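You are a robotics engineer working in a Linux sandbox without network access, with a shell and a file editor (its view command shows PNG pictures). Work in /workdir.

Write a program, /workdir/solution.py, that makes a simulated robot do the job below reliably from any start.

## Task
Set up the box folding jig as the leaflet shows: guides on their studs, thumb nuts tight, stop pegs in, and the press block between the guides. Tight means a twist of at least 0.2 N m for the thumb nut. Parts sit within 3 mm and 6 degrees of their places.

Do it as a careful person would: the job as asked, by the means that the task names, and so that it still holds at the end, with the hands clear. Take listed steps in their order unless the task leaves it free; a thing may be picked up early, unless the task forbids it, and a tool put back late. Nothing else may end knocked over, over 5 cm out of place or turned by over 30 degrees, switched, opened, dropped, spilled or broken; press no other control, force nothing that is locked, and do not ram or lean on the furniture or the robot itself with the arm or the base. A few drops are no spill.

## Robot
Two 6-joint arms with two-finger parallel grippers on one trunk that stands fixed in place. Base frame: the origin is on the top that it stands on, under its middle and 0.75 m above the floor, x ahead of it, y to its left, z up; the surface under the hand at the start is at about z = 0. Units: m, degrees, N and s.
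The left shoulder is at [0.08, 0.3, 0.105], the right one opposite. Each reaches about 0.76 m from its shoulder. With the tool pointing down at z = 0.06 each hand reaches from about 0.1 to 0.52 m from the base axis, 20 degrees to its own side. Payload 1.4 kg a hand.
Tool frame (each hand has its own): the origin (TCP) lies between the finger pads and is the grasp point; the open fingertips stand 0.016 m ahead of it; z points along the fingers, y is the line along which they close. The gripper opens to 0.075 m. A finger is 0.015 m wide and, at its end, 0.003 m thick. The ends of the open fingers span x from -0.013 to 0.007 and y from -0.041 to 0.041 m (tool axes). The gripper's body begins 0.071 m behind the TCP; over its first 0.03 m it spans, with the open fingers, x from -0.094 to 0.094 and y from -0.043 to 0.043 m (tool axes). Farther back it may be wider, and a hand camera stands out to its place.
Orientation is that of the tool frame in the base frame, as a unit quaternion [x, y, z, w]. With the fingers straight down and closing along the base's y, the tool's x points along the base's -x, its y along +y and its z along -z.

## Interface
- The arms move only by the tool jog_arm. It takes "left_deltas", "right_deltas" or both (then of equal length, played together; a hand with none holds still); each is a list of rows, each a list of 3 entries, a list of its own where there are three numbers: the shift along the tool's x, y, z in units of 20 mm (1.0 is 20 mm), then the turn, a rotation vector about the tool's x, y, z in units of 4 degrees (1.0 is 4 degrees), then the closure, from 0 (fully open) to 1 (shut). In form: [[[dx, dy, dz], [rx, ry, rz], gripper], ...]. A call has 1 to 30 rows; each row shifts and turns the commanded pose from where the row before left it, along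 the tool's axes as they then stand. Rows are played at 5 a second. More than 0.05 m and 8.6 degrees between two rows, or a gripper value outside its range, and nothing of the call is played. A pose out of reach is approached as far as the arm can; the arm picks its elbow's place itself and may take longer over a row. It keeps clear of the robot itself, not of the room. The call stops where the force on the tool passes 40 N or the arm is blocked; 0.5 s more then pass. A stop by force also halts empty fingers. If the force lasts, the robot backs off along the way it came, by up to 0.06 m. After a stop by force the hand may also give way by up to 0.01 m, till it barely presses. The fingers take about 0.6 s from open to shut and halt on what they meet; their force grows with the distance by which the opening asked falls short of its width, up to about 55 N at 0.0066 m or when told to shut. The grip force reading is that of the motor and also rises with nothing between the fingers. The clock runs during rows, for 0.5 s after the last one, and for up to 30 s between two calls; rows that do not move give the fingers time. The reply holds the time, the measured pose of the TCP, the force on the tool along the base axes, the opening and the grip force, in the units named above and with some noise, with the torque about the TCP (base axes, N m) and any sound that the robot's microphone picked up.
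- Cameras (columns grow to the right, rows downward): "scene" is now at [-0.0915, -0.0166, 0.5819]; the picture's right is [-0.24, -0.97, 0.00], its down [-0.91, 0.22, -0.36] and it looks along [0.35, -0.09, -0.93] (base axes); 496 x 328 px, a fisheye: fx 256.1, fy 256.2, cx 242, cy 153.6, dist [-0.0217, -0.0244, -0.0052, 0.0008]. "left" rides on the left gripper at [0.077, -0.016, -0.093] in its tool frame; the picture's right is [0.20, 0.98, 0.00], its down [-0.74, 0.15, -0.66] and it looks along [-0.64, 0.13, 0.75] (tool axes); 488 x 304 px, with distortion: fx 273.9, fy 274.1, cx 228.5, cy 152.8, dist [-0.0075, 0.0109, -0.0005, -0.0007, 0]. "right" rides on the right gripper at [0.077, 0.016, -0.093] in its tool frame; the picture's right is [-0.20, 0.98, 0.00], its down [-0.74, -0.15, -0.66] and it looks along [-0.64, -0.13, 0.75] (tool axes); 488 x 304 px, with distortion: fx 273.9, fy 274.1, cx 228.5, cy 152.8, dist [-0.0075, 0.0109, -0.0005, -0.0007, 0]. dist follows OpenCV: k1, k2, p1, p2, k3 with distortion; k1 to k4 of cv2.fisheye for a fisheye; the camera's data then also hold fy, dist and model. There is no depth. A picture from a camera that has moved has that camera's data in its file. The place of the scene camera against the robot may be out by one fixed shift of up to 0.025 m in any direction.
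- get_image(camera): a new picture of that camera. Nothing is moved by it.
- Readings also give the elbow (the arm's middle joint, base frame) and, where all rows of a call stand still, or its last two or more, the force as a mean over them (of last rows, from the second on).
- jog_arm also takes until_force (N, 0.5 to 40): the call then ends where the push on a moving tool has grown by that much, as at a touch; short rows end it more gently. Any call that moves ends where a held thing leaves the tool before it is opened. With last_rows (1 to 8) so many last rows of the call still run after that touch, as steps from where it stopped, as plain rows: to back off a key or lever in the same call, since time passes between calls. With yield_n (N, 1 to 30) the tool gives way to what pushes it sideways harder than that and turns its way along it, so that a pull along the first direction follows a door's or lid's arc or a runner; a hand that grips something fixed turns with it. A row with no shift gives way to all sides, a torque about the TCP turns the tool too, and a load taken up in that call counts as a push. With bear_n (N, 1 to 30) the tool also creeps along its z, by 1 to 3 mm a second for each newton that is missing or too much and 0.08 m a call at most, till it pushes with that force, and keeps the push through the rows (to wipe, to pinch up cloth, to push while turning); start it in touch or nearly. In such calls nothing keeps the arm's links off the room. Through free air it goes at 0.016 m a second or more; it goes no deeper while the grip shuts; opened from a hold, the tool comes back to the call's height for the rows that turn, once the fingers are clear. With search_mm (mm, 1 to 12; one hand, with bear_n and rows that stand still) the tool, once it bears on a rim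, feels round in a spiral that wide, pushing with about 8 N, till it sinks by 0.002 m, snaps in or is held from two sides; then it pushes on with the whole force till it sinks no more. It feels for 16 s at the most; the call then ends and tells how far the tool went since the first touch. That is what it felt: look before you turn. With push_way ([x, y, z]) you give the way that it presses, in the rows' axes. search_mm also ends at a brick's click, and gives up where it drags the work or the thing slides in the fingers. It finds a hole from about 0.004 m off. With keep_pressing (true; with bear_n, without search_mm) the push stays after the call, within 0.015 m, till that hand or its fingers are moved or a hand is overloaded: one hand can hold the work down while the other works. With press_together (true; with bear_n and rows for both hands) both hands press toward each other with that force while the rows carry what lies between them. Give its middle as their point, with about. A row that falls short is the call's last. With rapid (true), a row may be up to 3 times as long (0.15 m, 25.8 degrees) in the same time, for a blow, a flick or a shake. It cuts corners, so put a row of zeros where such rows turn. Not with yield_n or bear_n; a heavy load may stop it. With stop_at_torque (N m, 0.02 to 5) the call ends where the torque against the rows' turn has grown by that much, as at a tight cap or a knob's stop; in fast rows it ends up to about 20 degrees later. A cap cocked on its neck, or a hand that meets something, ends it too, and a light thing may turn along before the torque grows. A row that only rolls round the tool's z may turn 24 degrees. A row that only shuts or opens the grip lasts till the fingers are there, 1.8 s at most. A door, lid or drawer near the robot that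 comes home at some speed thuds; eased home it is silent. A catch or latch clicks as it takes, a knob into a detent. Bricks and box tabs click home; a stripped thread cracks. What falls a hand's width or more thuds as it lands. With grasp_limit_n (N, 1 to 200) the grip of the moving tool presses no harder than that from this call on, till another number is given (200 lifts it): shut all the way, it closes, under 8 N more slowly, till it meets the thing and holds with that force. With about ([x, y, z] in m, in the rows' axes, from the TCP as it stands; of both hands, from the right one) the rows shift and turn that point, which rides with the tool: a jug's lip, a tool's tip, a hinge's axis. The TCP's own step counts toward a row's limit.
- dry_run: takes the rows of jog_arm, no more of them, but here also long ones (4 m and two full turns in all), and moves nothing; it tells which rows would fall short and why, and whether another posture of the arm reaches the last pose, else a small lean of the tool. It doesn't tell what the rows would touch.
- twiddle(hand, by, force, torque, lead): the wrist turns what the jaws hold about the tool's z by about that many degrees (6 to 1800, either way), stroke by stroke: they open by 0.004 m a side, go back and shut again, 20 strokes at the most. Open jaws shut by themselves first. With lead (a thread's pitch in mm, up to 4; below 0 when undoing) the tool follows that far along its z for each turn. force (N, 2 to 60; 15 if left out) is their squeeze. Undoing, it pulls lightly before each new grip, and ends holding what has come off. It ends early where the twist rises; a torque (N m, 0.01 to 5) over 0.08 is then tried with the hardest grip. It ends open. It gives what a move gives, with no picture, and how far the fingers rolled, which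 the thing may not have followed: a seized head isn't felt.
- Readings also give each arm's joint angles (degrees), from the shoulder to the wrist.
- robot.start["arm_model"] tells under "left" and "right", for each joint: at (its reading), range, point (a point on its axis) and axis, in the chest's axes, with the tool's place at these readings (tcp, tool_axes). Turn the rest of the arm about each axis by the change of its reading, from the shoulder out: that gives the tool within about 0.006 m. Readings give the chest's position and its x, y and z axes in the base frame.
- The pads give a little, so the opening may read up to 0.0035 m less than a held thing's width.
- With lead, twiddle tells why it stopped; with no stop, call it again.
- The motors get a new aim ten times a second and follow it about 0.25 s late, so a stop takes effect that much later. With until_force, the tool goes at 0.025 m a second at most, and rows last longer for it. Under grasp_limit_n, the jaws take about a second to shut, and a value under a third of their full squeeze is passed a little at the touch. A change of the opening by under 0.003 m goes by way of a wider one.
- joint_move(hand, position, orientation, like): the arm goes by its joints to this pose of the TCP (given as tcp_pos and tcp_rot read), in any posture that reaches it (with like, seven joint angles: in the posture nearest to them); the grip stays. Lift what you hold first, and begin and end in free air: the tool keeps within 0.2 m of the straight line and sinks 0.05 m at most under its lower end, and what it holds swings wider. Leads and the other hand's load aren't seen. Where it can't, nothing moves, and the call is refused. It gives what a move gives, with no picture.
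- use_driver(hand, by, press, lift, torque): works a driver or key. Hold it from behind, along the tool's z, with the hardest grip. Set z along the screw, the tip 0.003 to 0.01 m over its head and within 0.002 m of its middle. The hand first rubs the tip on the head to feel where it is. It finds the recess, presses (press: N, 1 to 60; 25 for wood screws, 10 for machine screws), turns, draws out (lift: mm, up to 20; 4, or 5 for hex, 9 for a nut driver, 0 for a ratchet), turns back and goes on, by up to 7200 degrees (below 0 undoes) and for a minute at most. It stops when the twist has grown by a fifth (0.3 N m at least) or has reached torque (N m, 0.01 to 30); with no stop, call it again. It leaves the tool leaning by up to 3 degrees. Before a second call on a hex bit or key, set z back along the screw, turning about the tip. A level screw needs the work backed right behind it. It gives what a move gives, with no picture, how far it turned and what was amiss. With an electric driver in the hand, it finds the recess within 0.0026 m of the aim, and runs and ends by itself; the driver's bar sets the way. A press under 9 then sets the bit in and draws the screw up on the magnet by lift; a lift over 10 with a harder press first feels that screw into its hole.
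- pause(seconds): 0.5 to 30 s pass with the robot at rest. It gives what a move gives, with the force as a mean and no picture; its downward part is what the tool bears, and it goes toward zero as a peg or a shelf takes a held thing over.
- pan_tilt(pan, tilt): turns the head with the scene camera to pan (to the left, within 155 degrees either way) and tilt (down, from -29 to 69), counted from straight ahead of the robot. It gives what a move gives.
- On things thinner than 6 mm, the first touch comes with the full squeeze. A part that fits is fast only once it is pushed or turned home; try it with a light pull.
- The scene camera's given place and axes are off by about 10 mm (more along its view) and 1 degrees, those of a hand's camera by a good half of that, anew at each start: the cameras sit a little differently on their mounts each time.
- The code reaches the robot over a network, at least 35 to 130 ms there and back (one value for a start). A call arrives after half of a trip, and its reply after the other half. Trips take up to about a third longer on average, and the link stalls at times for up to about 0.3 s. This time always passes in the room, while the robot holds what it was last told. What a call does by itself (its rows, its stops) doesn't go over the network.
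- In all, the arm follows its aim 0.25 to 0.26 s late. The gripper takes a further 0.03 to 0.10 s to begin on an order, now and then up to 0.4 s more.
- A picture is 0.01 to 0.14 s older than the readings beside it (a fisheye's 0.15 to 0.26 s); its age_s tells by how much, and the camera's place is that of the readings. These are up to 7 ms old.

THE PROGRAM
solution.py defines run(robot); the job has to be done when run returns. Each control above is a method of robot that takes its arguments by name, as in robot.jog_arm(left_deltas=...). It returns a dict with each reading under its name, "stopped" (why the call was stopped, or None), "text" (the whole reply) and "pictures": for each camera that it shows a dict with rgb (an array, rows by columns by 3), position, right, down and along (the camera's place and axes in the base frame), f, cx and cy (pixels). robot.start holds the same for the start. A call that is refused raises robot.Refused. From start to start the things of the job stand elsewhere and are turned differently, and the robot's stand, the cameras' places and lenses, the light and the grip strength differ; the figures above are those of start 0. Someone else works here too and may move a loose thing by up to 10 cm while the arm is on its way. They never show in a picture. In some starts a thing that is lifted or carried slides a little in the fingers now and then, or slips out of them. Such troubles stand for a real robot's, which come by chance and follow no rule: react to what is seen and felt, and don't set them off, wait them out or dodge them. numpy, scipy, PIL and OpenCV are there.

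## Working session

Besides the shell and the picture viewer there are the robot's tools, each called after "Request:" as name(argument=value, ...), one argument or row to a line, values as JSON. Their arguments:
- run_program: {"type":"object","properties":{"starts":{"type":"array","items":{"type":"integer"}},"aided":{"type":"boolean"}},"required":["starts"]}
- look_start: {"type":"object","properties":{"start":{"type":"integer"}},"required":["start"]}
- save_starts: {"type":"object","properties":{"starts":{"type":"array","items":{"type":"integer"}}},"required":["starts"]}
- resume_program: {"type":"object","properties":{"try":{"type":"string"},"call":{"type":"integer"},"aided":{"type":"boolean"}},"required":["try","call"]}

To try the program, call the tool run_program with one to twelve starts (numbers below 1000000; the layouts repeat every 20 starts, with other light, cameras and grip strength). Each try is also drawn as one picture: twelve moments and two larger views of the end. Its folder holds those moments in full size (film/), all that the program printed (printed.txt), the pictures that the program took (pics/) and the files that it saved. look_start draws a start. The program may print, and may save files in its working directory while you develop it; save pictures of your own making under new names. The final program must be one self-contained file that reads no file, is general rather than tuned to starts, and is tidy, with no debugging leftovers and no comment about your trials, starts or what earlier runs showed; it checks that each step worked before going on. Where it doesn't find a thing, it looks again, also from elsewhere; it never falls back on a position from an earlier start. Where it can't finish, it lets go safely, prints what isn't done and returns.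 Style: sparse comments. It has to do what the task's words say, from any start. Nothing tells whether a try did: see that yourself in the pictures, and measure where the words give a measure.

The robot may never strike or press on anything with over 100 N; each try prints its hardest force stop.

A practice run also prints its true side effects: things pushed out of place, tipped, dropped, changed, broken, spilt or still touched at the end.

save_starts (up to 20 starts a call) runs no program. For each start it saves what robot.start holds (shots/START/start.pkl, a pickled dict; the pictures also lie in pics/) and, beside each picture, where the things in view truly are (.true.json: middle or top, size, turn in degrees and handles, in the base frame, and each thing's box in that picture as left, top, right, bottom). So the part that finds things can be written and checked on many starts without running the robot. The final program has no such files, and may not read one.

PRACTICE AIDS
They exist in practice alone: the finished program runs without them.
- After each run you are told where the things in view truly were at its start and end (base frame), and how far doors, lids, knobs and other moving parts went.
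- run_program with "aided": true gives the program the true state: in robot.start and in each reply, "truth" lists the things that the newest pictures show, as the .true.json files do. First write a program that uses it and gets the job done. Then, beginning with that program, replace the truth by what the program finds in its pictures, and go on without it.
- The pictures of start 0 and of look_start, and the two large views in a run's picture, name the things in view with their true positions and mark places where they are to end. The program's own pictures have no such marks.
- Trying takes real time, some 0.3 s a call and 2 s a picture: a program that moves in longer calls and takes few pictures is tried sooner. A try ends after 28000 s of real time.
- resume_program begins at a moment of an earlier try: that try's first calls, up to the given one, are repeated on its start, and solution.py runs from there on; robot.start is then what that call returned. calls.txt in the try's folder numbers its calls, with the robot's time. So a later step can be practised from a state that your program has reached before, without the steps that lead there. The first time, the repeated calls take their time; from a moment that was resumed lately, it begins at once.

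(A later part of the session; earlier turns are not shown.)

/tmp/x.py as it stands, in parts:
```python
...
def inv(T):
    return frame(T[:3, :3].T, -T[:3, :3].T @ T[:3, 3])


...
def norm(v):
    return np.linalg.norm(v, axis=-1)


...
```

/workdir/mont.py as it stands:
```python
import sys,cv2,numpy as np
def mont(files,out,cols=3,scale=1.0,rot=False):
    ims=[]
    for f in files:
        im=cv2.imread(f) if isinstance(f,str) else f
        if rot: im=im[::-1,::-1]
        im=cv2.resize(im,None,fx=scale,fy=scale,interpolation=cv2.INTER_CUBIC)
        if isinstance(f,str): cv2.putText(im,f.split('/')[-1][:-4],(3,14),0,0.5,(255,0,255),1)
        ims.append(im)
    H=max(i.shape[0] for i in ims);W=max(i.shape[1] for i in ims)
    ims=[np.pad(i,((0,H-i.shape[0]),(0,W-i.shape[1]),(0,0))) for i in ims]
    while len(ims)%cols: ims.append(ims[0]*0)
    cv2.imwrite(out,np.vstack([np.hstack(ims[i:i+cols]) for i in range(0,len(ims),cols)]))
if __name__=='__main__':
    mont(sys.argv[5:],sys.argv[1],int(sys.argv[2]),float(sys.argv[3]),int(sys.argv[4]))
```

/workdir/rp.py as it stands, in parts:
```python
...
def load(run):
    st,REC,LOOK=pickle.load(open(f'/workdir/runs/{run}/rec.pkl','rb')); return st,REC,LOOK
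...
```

```bash
cd /workdir && cat > /tmp/seq.py <<'E'
import json,glob,numpy as np,os
for d in sorted(glob.glob('runs/015_start*')):
    seq=[]
    for f in sorted(glob.glob(d+'/pics/*.json')):
        n,cam=os.path.basename(f)[:-5].split('_')
        if cam=='scene' or int(n)==0: continue
        j=json.load(open(f)); s=1 if cam=='left' else -1
        C=np.array([j['right'],j['down'],j['along']]).T
        Ct=np.array([[.2*s,.98,0],[-.74,.15*s,-.66],[-.64,.13*s,.75]]).T
        R=C@np.linalg.inv(Ct); p=np.array(j['position'])-R@np.array([.077,-.016*s,-.093])
        if seq and seq[-1][0]==cam[0] and np.linalg.norm(p[:2]-seq[-1][2][:2])<0.035: seq[-1][3]+=1; seq[-1][2]=p
        else: seq.append([cam[0],int(n),p,1])
    print(d[-3:],len(seq),' '.join(f"{c.upper()}{n}({p[0]*100:.0f},{p[1]*100:.0f})x{k}" for c,n,p,k in seq));print()
E
python /tmp/seq.py
```

```text
120 27 L13(39,10)x1 L15(36,5)x2 L21(46,27)x3 L32(30,5)x3 L44(46,36)x3 L54(44,5)x3 L66(33,37)x3 L76(37,13)x3 L90(33,27)x2 L97(37,-3)x4 L119(27,-14)x1 L123(32,-14)x4 L137(48,5)x15 L230(31,-19)x3 L240(37,18)x11 R301(33,8)x1 R303(36,3)x2 R308(32,-24)x2 R313(25,6)x12 R377(32,-29)x2 R382(36,-6)x11 R434(25,-17)x2 R439(27,17)x6 R463(25,-24)x2 R468(46,-5)x3 R478(43,-20)x3 R487(36,6)x5

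142 26 L13(35,5)x3 L21(46,28)x3 L31(29,5)x4 L55(46,36)x2 L61(43,6)x3 L77(31,24)x3 L87(36,13)x3 L100(33,37)x2 L107(36,-3)x5 L129(30,-12)x4 L143(48,5)x13 L234(31,-19)x3 L243(36,18)x11 R301(32,6)x1 R303(34,2)x1 R305(38,1)x1 R309(32,-29)x4 R319(26,5)x11 R377(32,-24)x2 R383(37,-8)x11 L438(25,-17)x2 L444(27,16)x3 R457(25,-24)x2 R462(46,-5)x5 R483(43,-21)x2 R490(36,5)x5

163 25 L13(31,10)x3 L21(39,34)x3 L31(25,11)x3 L43(41,41)x3 L53(39,11)x3 L64(29,42)x2 L70(31,19)x3 L85(29,31)x3 L95(31,3)x3 L109(25,-6)x3 L120(43,11)x11 L185(27,-13)x3 L194(31,23)x11 R255(31,10)x3 R263(27,-18)x2 R268(19,13)x12 R332(27,-24)x1 R335(27,-13)x2 R340(31,-0)x11 L397(20,-12)x3 L406(22,21)x4 R417(20,-18)x3 R426(41,1)x3 R436(38,-15)x2 R442(30,12)x6

184 27 L13(33,13)x1 L15(30,9)x2 L21(41,32)x3 L31(24,10)x3 L46(41,41)x3 L58(38,10)x3 L73(28,43)x3 L83(31,18)x3 L94(28,31)x2 L100(31,2)x4 L114(26,-9)x4 L128(43,10)x11 L184(26,-14)x3 L192(31,23)x11 R249(29,11)x1 R251(29,6)x1 R253(34,6)x1 R256(27,-19)x2 R261(21,9)x11 R317(27,-24)x2 R322(32,-2)x11 L375(19,-13)x4 L386(22,21)x4 R400(20,-19)x2 R406(41,-1)x3 R418(38,-16)x2 R423(31,10)x5

205 28 L13(30,9)x3 L21(38,35)x4 L35(24,10)x4 L49(41,41)x3 L59(38,10)x3 L74(28,43)x2 L80(32,18)x4 L95(29,32)x3 L104(31,2)x3 L118(28,-8)x4 L131(43,10)x12 L202(26,-14)x3 L211(31,23)x11 R270(27,11)x1 R272(29,7)x1 R274(34,8)x1 R278(26,-19)x1 R281(27,-24)x2 R286(20,11)x12 R346(27,-18)x2 R351(32,-1)x11 L409(19,-20)x3 L418(22,21)x4 L428(25,-11)x2 L434(26,41)x5 L447(40,0)x3 R458(38,-15)x3 R466(31,11)x5

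227 26 L13(35,4)x3 L21(46,26)x3 L31(29,5)x3 L46(46,36)x3 L57(43,5)x3 L72(34,37)x3 L82(36,13)x3 L94(33,26)x1 L97(42,25)x2 L104(36,-3)x3 L118(31,-14)x4 L131(47,5)x13 L211(31,-19)x4 L223(36,17)x11 R281(33,7)x1 R283(38,-0)x2 R289(32,-24)x2 R295(27,3)x12 R354(32,-29)x2 R360(37,-8)x12 L417(24,-18)x2 L423(26,15)x3 R435(25,-25)x2 R441(46,-7)x3 R453(43,-21)x2 R459(37,3)x6

248 27 L13(41,10)x1 L15(35,4)x2 L21(47,26)x3 L31(30,5)x3 L46(45,36)x3 L57(44,5)x3 L69(33,37)x2 L76(37,13)x4 L95(29,29)x2 L101(36,-3)x3 L113(27,-13)x1 L117(32,-13)x7 L142(48,6)x13 L224(32,-19)x2 L229(36,18)x11 R286(35,7)x1 R288(37,3)x2 R293(32,-24)x2 R299(25,5)x11 R349(32,-29)x2 R355(36,-7)x12 R417(25,-17)x2 R424(27,16)x3 R435(25,-24)x2 R441(46,-5)x3 R452(43,-20)x2 R457(36,6)x5

273 28 L13(39,9)x1 L15(35,5)x2 L21(46,27)x3 L32(30,6)x5 L50(46,36)x3 L62(44,6)x3 L77(33,37)x3 L87(37,13)x4 L107(34,27)x2 L113(36,-3)x5 L140(35,-9)x1 L144(33,-13)x2 L150(48,6)x13 L230(32,-19)x2 L236(36,18)x11 R297(34,6)x1 R299(34,1)x1 R301(39,1)x1 R304(32,-29)x5 R321(26,4)x11 R378(27,-27)x3 R387(37,-8)x11 L446(25,-18)x4 L458(27,16)x3 R468(25,-24)x2 R474(46,-6)x3 R483(43,-21)x3 R491(37,4)x5

294 25 L13(35,9)x3 L21(46,32)x3 L31(30,10)x3 L43(46,41)x3 L53(44,10)x6 L94(33,42)x3 L103(37,18)x3 L116(34,31)x2 L122(36,2)x4 L136(32,-9)x5 L153(47,10)x11 L216(31,-14)x3 L225(36,23)x11 R280(34,7)x2 R284(38,7)x1 R288(32,-24)x2 R293(25,11)x12 R355(32,-19)x2 R361(36,-2)x12 L424(25,-13)x2 L430(27,21)x3 R440(25,-19)x2 R445(46,0)x3 R457(43,-15)x3 R464(36,11)x5

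315 27 L13(39,10)x1 L15(36,5)x2 L21(46,27)x3 L31(30,6)x3 L43(46,36)x3 L53(44,6)x3 L68(33,37)x2 L74(37,14)x3 L88(33,27)x2 L95(36,-2)x4 L109(32,-12)x3 L119(48,6)x13 L200(32,-18)x3 L208(36,18)x11 R265(33,7)x1 R267(37,2)x2 R273(31,-24)x1 R276(31,-29)x2 R281(25,5)x11 R333(32,-24)x2 R339(36,-7)x11 R392(25,-24)x2 R397(27,16)x5 R422(25,-18)x2 R427(46,-5)x3 R437(43,-21)x2 R442(36,5)x5

336 28 L13(39,9)x1 L15(35,5)x2 L21(46,27)x3 L31(29,6)x5 L54(46,36)x3 L64(43,5)x4 L87(31,24)x2 L93(36,13)x3 L108(33,38)x3 L117(36,-3)x3 L128(31,-13)x3 L138(48,6)x13 L229(31,-18)x2 L236(36,18)x12 R295(33,7)x1 R297(34,1)x1 R299(38,1)x1 R302(32,-29)x3 R312(26,4)x11 R366(32,-24)x2 R371(37,-8)x11 R426(25,-25)x2 R433(28,15)x3 R443(26,-12)x5 R458(32,-24)x5 R472(46,-6)x5 R492(43,-21)x2 R497(37,5)x5

357 28 L13(34,13)x1 L15(30,9)x2 L22(41,41)x3 L32(24,10)x3 L44(37,30)x2 L51(38,10)x3 L66(25,29)x2 L72(31,18)x3 L83(29,42)x2 L90(31,2)x4 L107(26,-8)x3 L116(43,11)x11 L178(26,-14)x3 L188(31,23)x11 R247(29,11)x1 R249(29,6)x1 R251(34,6)x1 R254(25,-24)x1 R258(26,-19)x2 R263(20,9)x11 R323(27,-24)x2 R328(31,-3)x11 L384(19,-12)x2 L390(22,21)x3 R404(20,-19)x2 R410(41,-1)x3 R419(38,-16)x2 R426(32,10)x6
```

```bash
cd /workdir && sel(){ ls runs/015_start$1/pics/*.png | awk -F/ -v a=$2 -v b=$3 '{n=substr($NF,1,3)+0; if(n>=a&&n<=b)print}'; }; python mont.py /tmp/a205.png 4 0.8 0 $(sel 205 409 456); python mont.py /tmp/a336.png 4 0.8 0 $(sel 336 426 490); sed -n '/^4[0-5][0-9] /p' runs/015_start205/calls.txt | tr '\n' ';' | cut -c1-1500
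```

```text
400 826.1 s jog_arm;401 828.5 s jog_arm;402 828.6 s get_image;403 833.1 s jog_arm;404 833.9 s joint_move;405 837.0 s jog_arm;406 837.2 s get_image;407 839.3 s jog_arm;408 839.4 s get_image;409 841.1 s jog_arm;410 842.7 s jog_arm;411 842.9 s get_image;412 845.4 s jog_arm;413 849.3 s jog_arm;414 849.4 s get_image;415 851.3 s jog_arm;416 852.9 s jog_arm;417 853.0 s get_image;418 855.3 s jog_arm;419 857.3 s jog_arm;420 859.1 s jog_arm;421 859.2 s get_image;422 861.4 s jog_arm;423 863.0 s jog_arm;424 864.6 s jog_arm;425 867.2 s jog_arm;426 867.3 s get_image;427 867.9 s get_image;428 872.9 s jog_arm;429 873.0 s get_image;
```

View /tmp/a205.png

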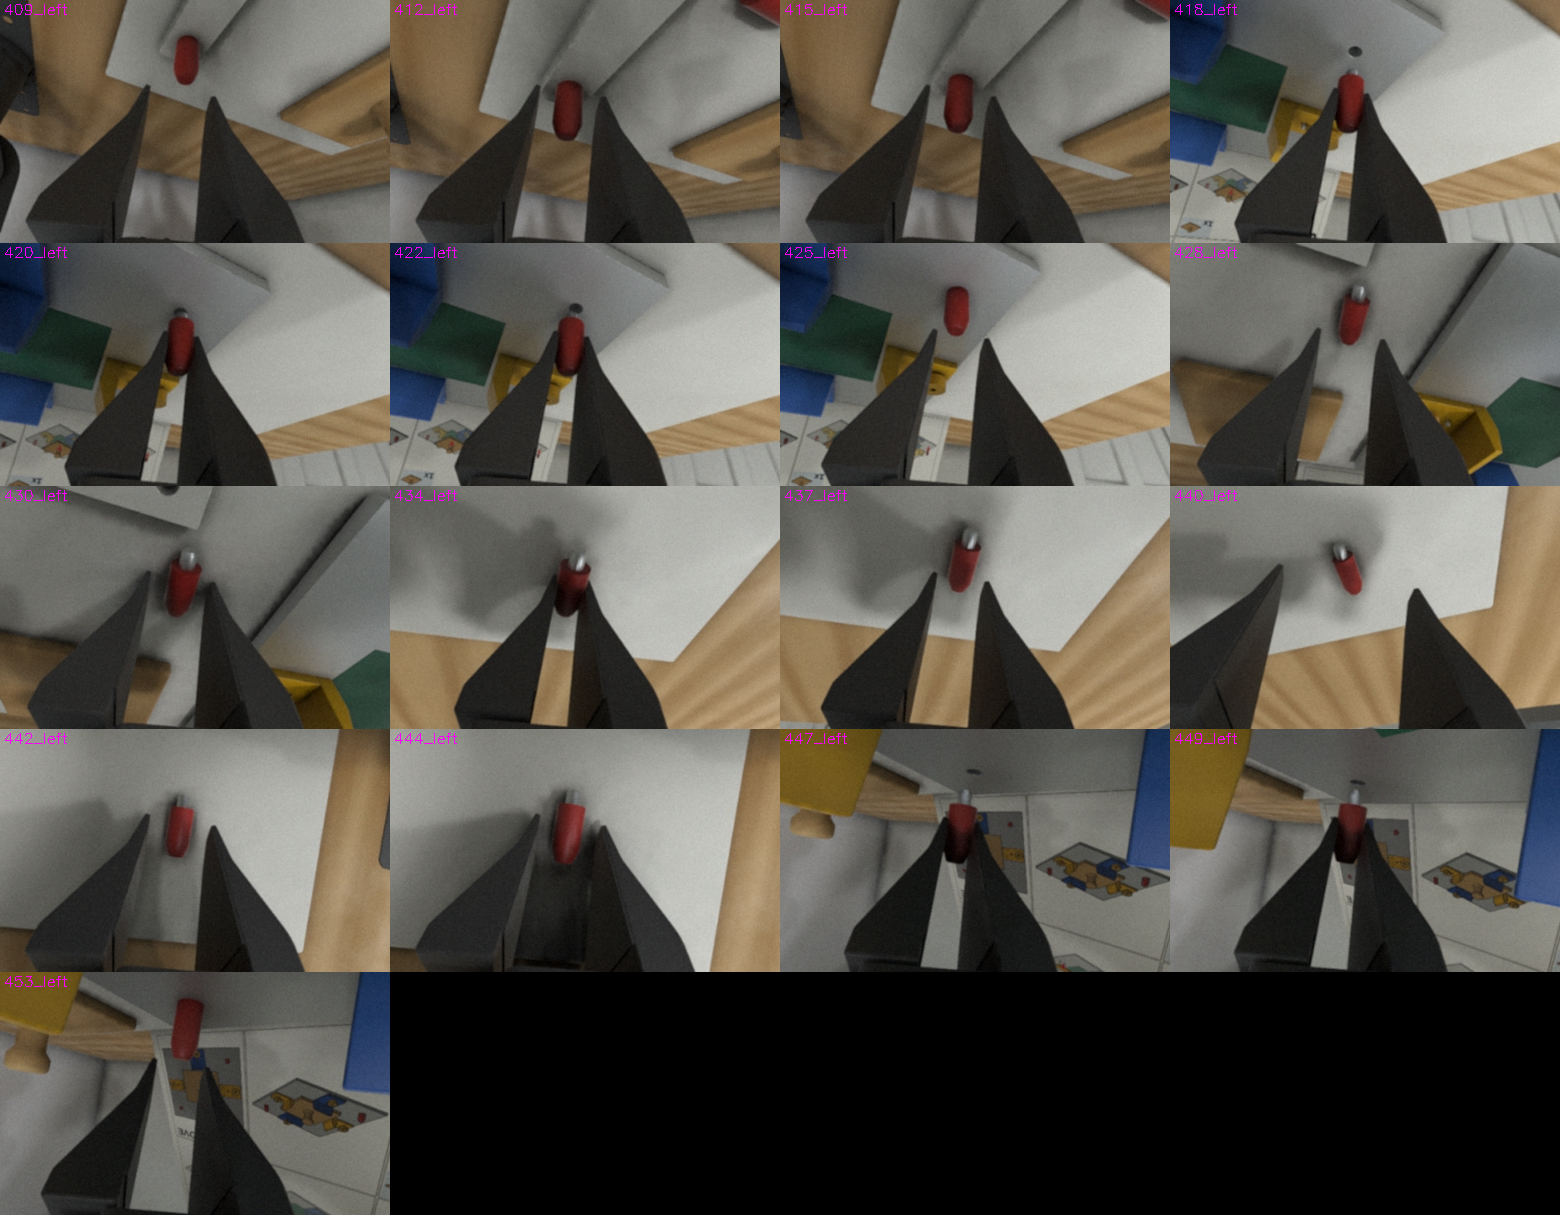

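View /tmp/a336.png

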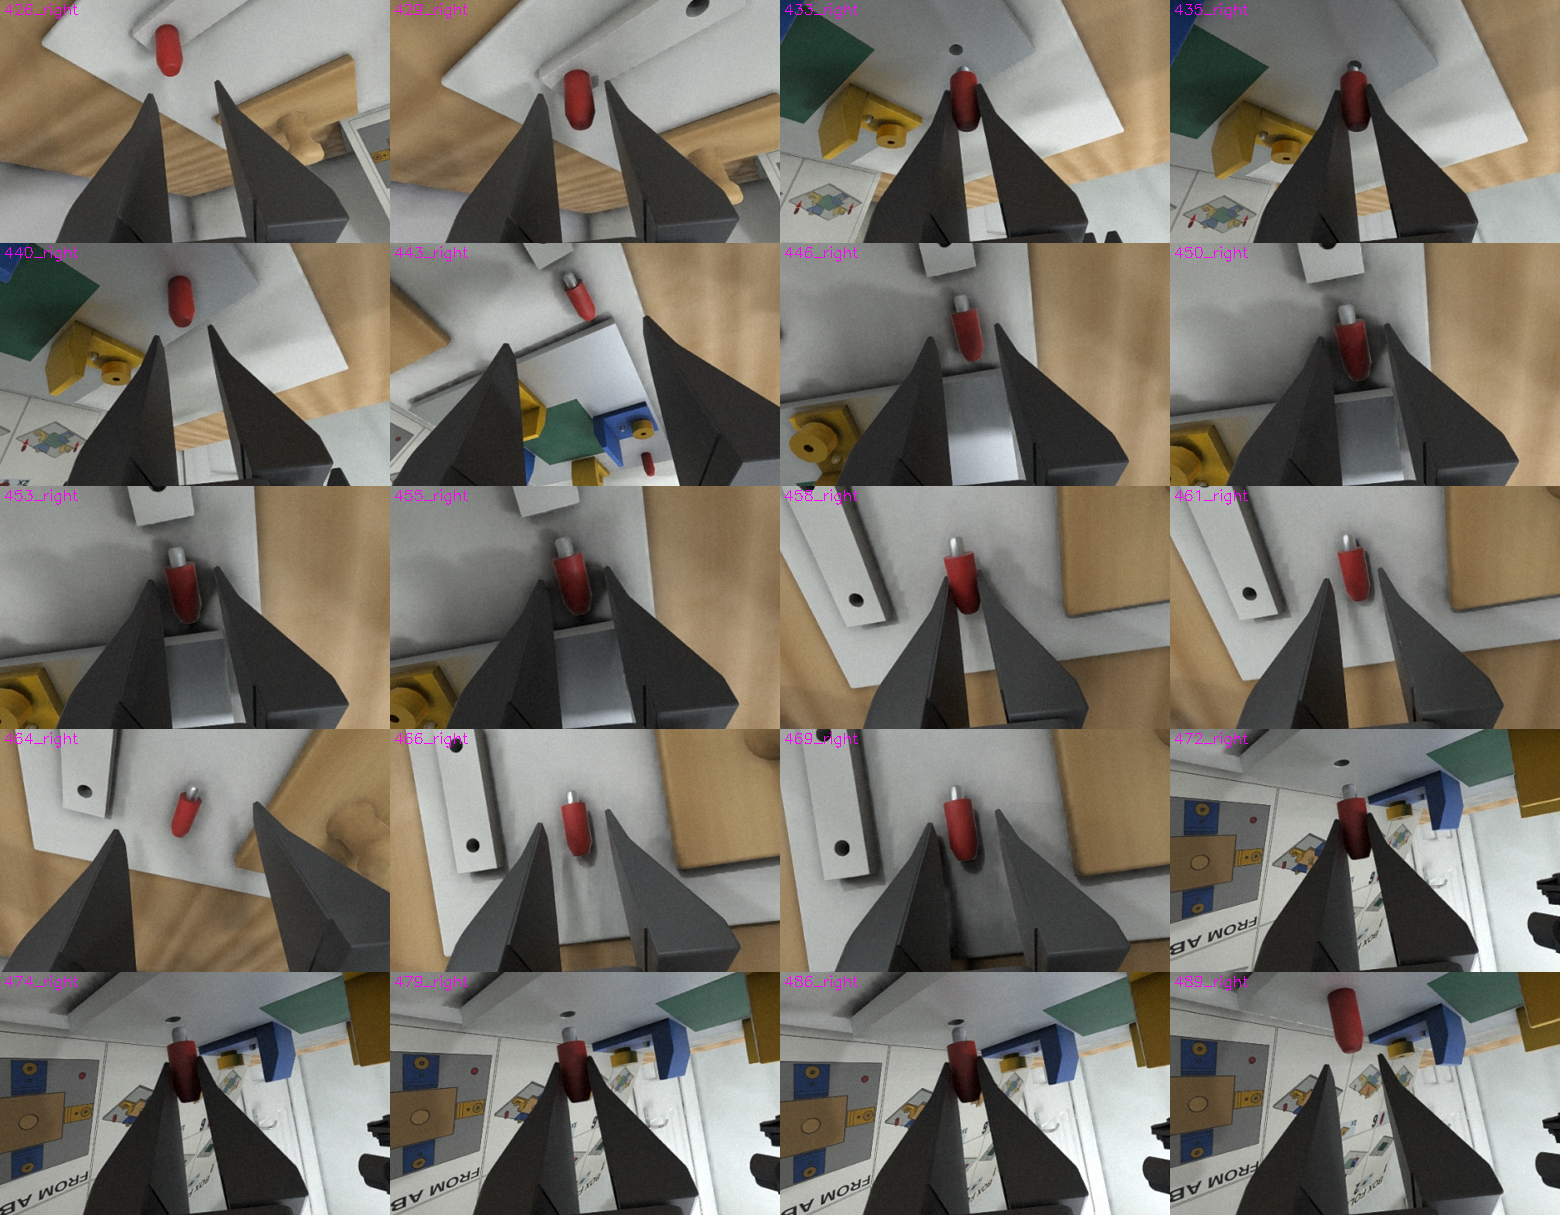

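```bash
cd /workdir && python mont.py /tmp/s.png 3 1.1 0 runs/015_start205/pics/00{0,3,9}_scene.png runs/015_start336/pics/00{0,3,9}_scene.png; ls runs/015_start205/film; for s in 205 336; do head -6 runs/015_start$s/calls.txt; done
```

```text
00_0s.png
01_28s.png
02_68s.png
03_106s.png
04_158s.png
05_225s.png
06_283s.png
07_392s.png
08_541s.png
09_674s.png
10_792s.png
11_873s.png
1 1.3 s pan_tilt
2 2.4 s pause
3 2.5 s get_image
4 3.5 s joint_move
5 6.1 s jog_arm
6 6.9 s joint_move
1 1.1 s pan_tilt
2 2.2 s pause
3 2.3 s get_image
4 3.3 s joint_move
5 5.9 s jog_arm
6 6.8 s joint_move
```

View /tmp/s.png

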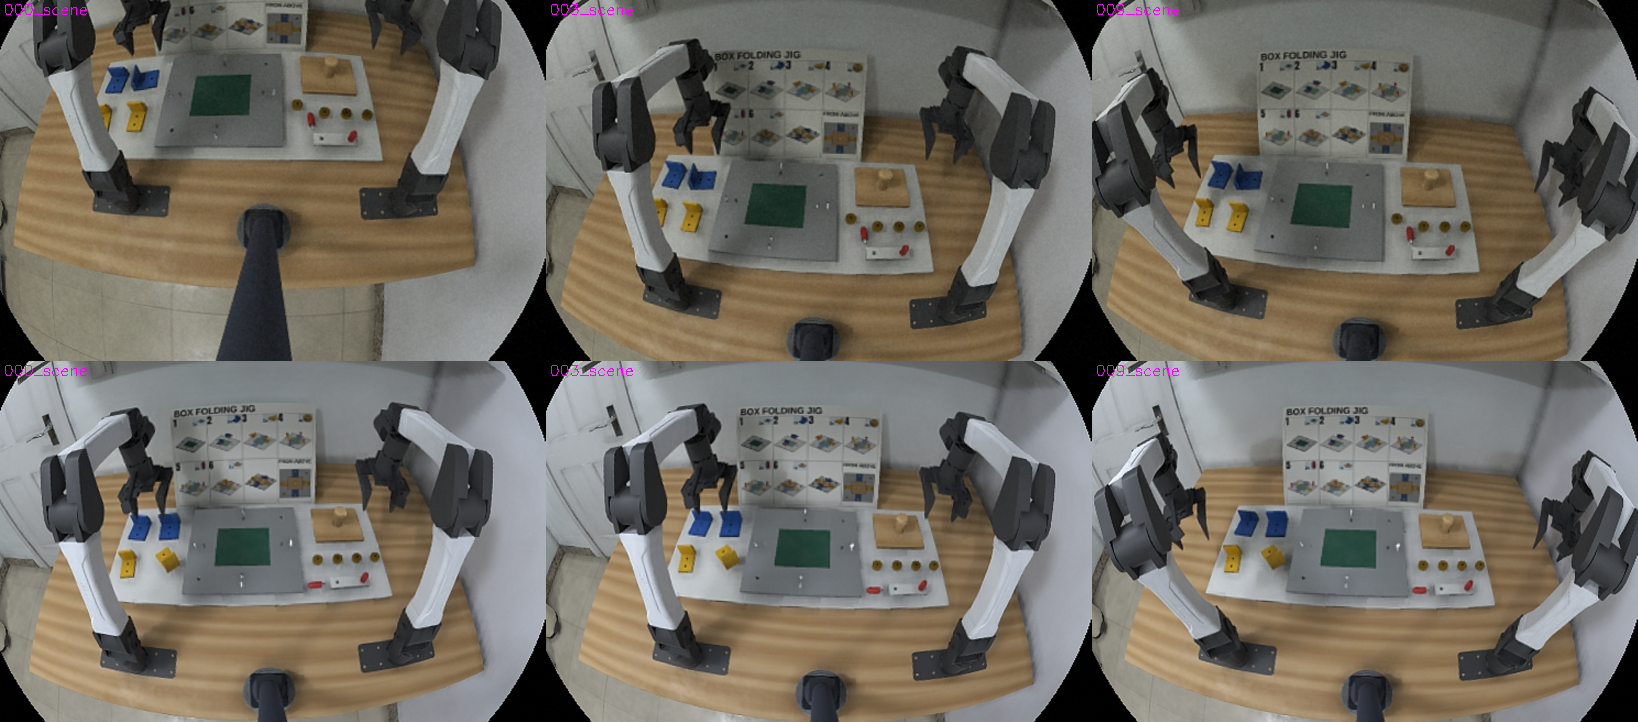

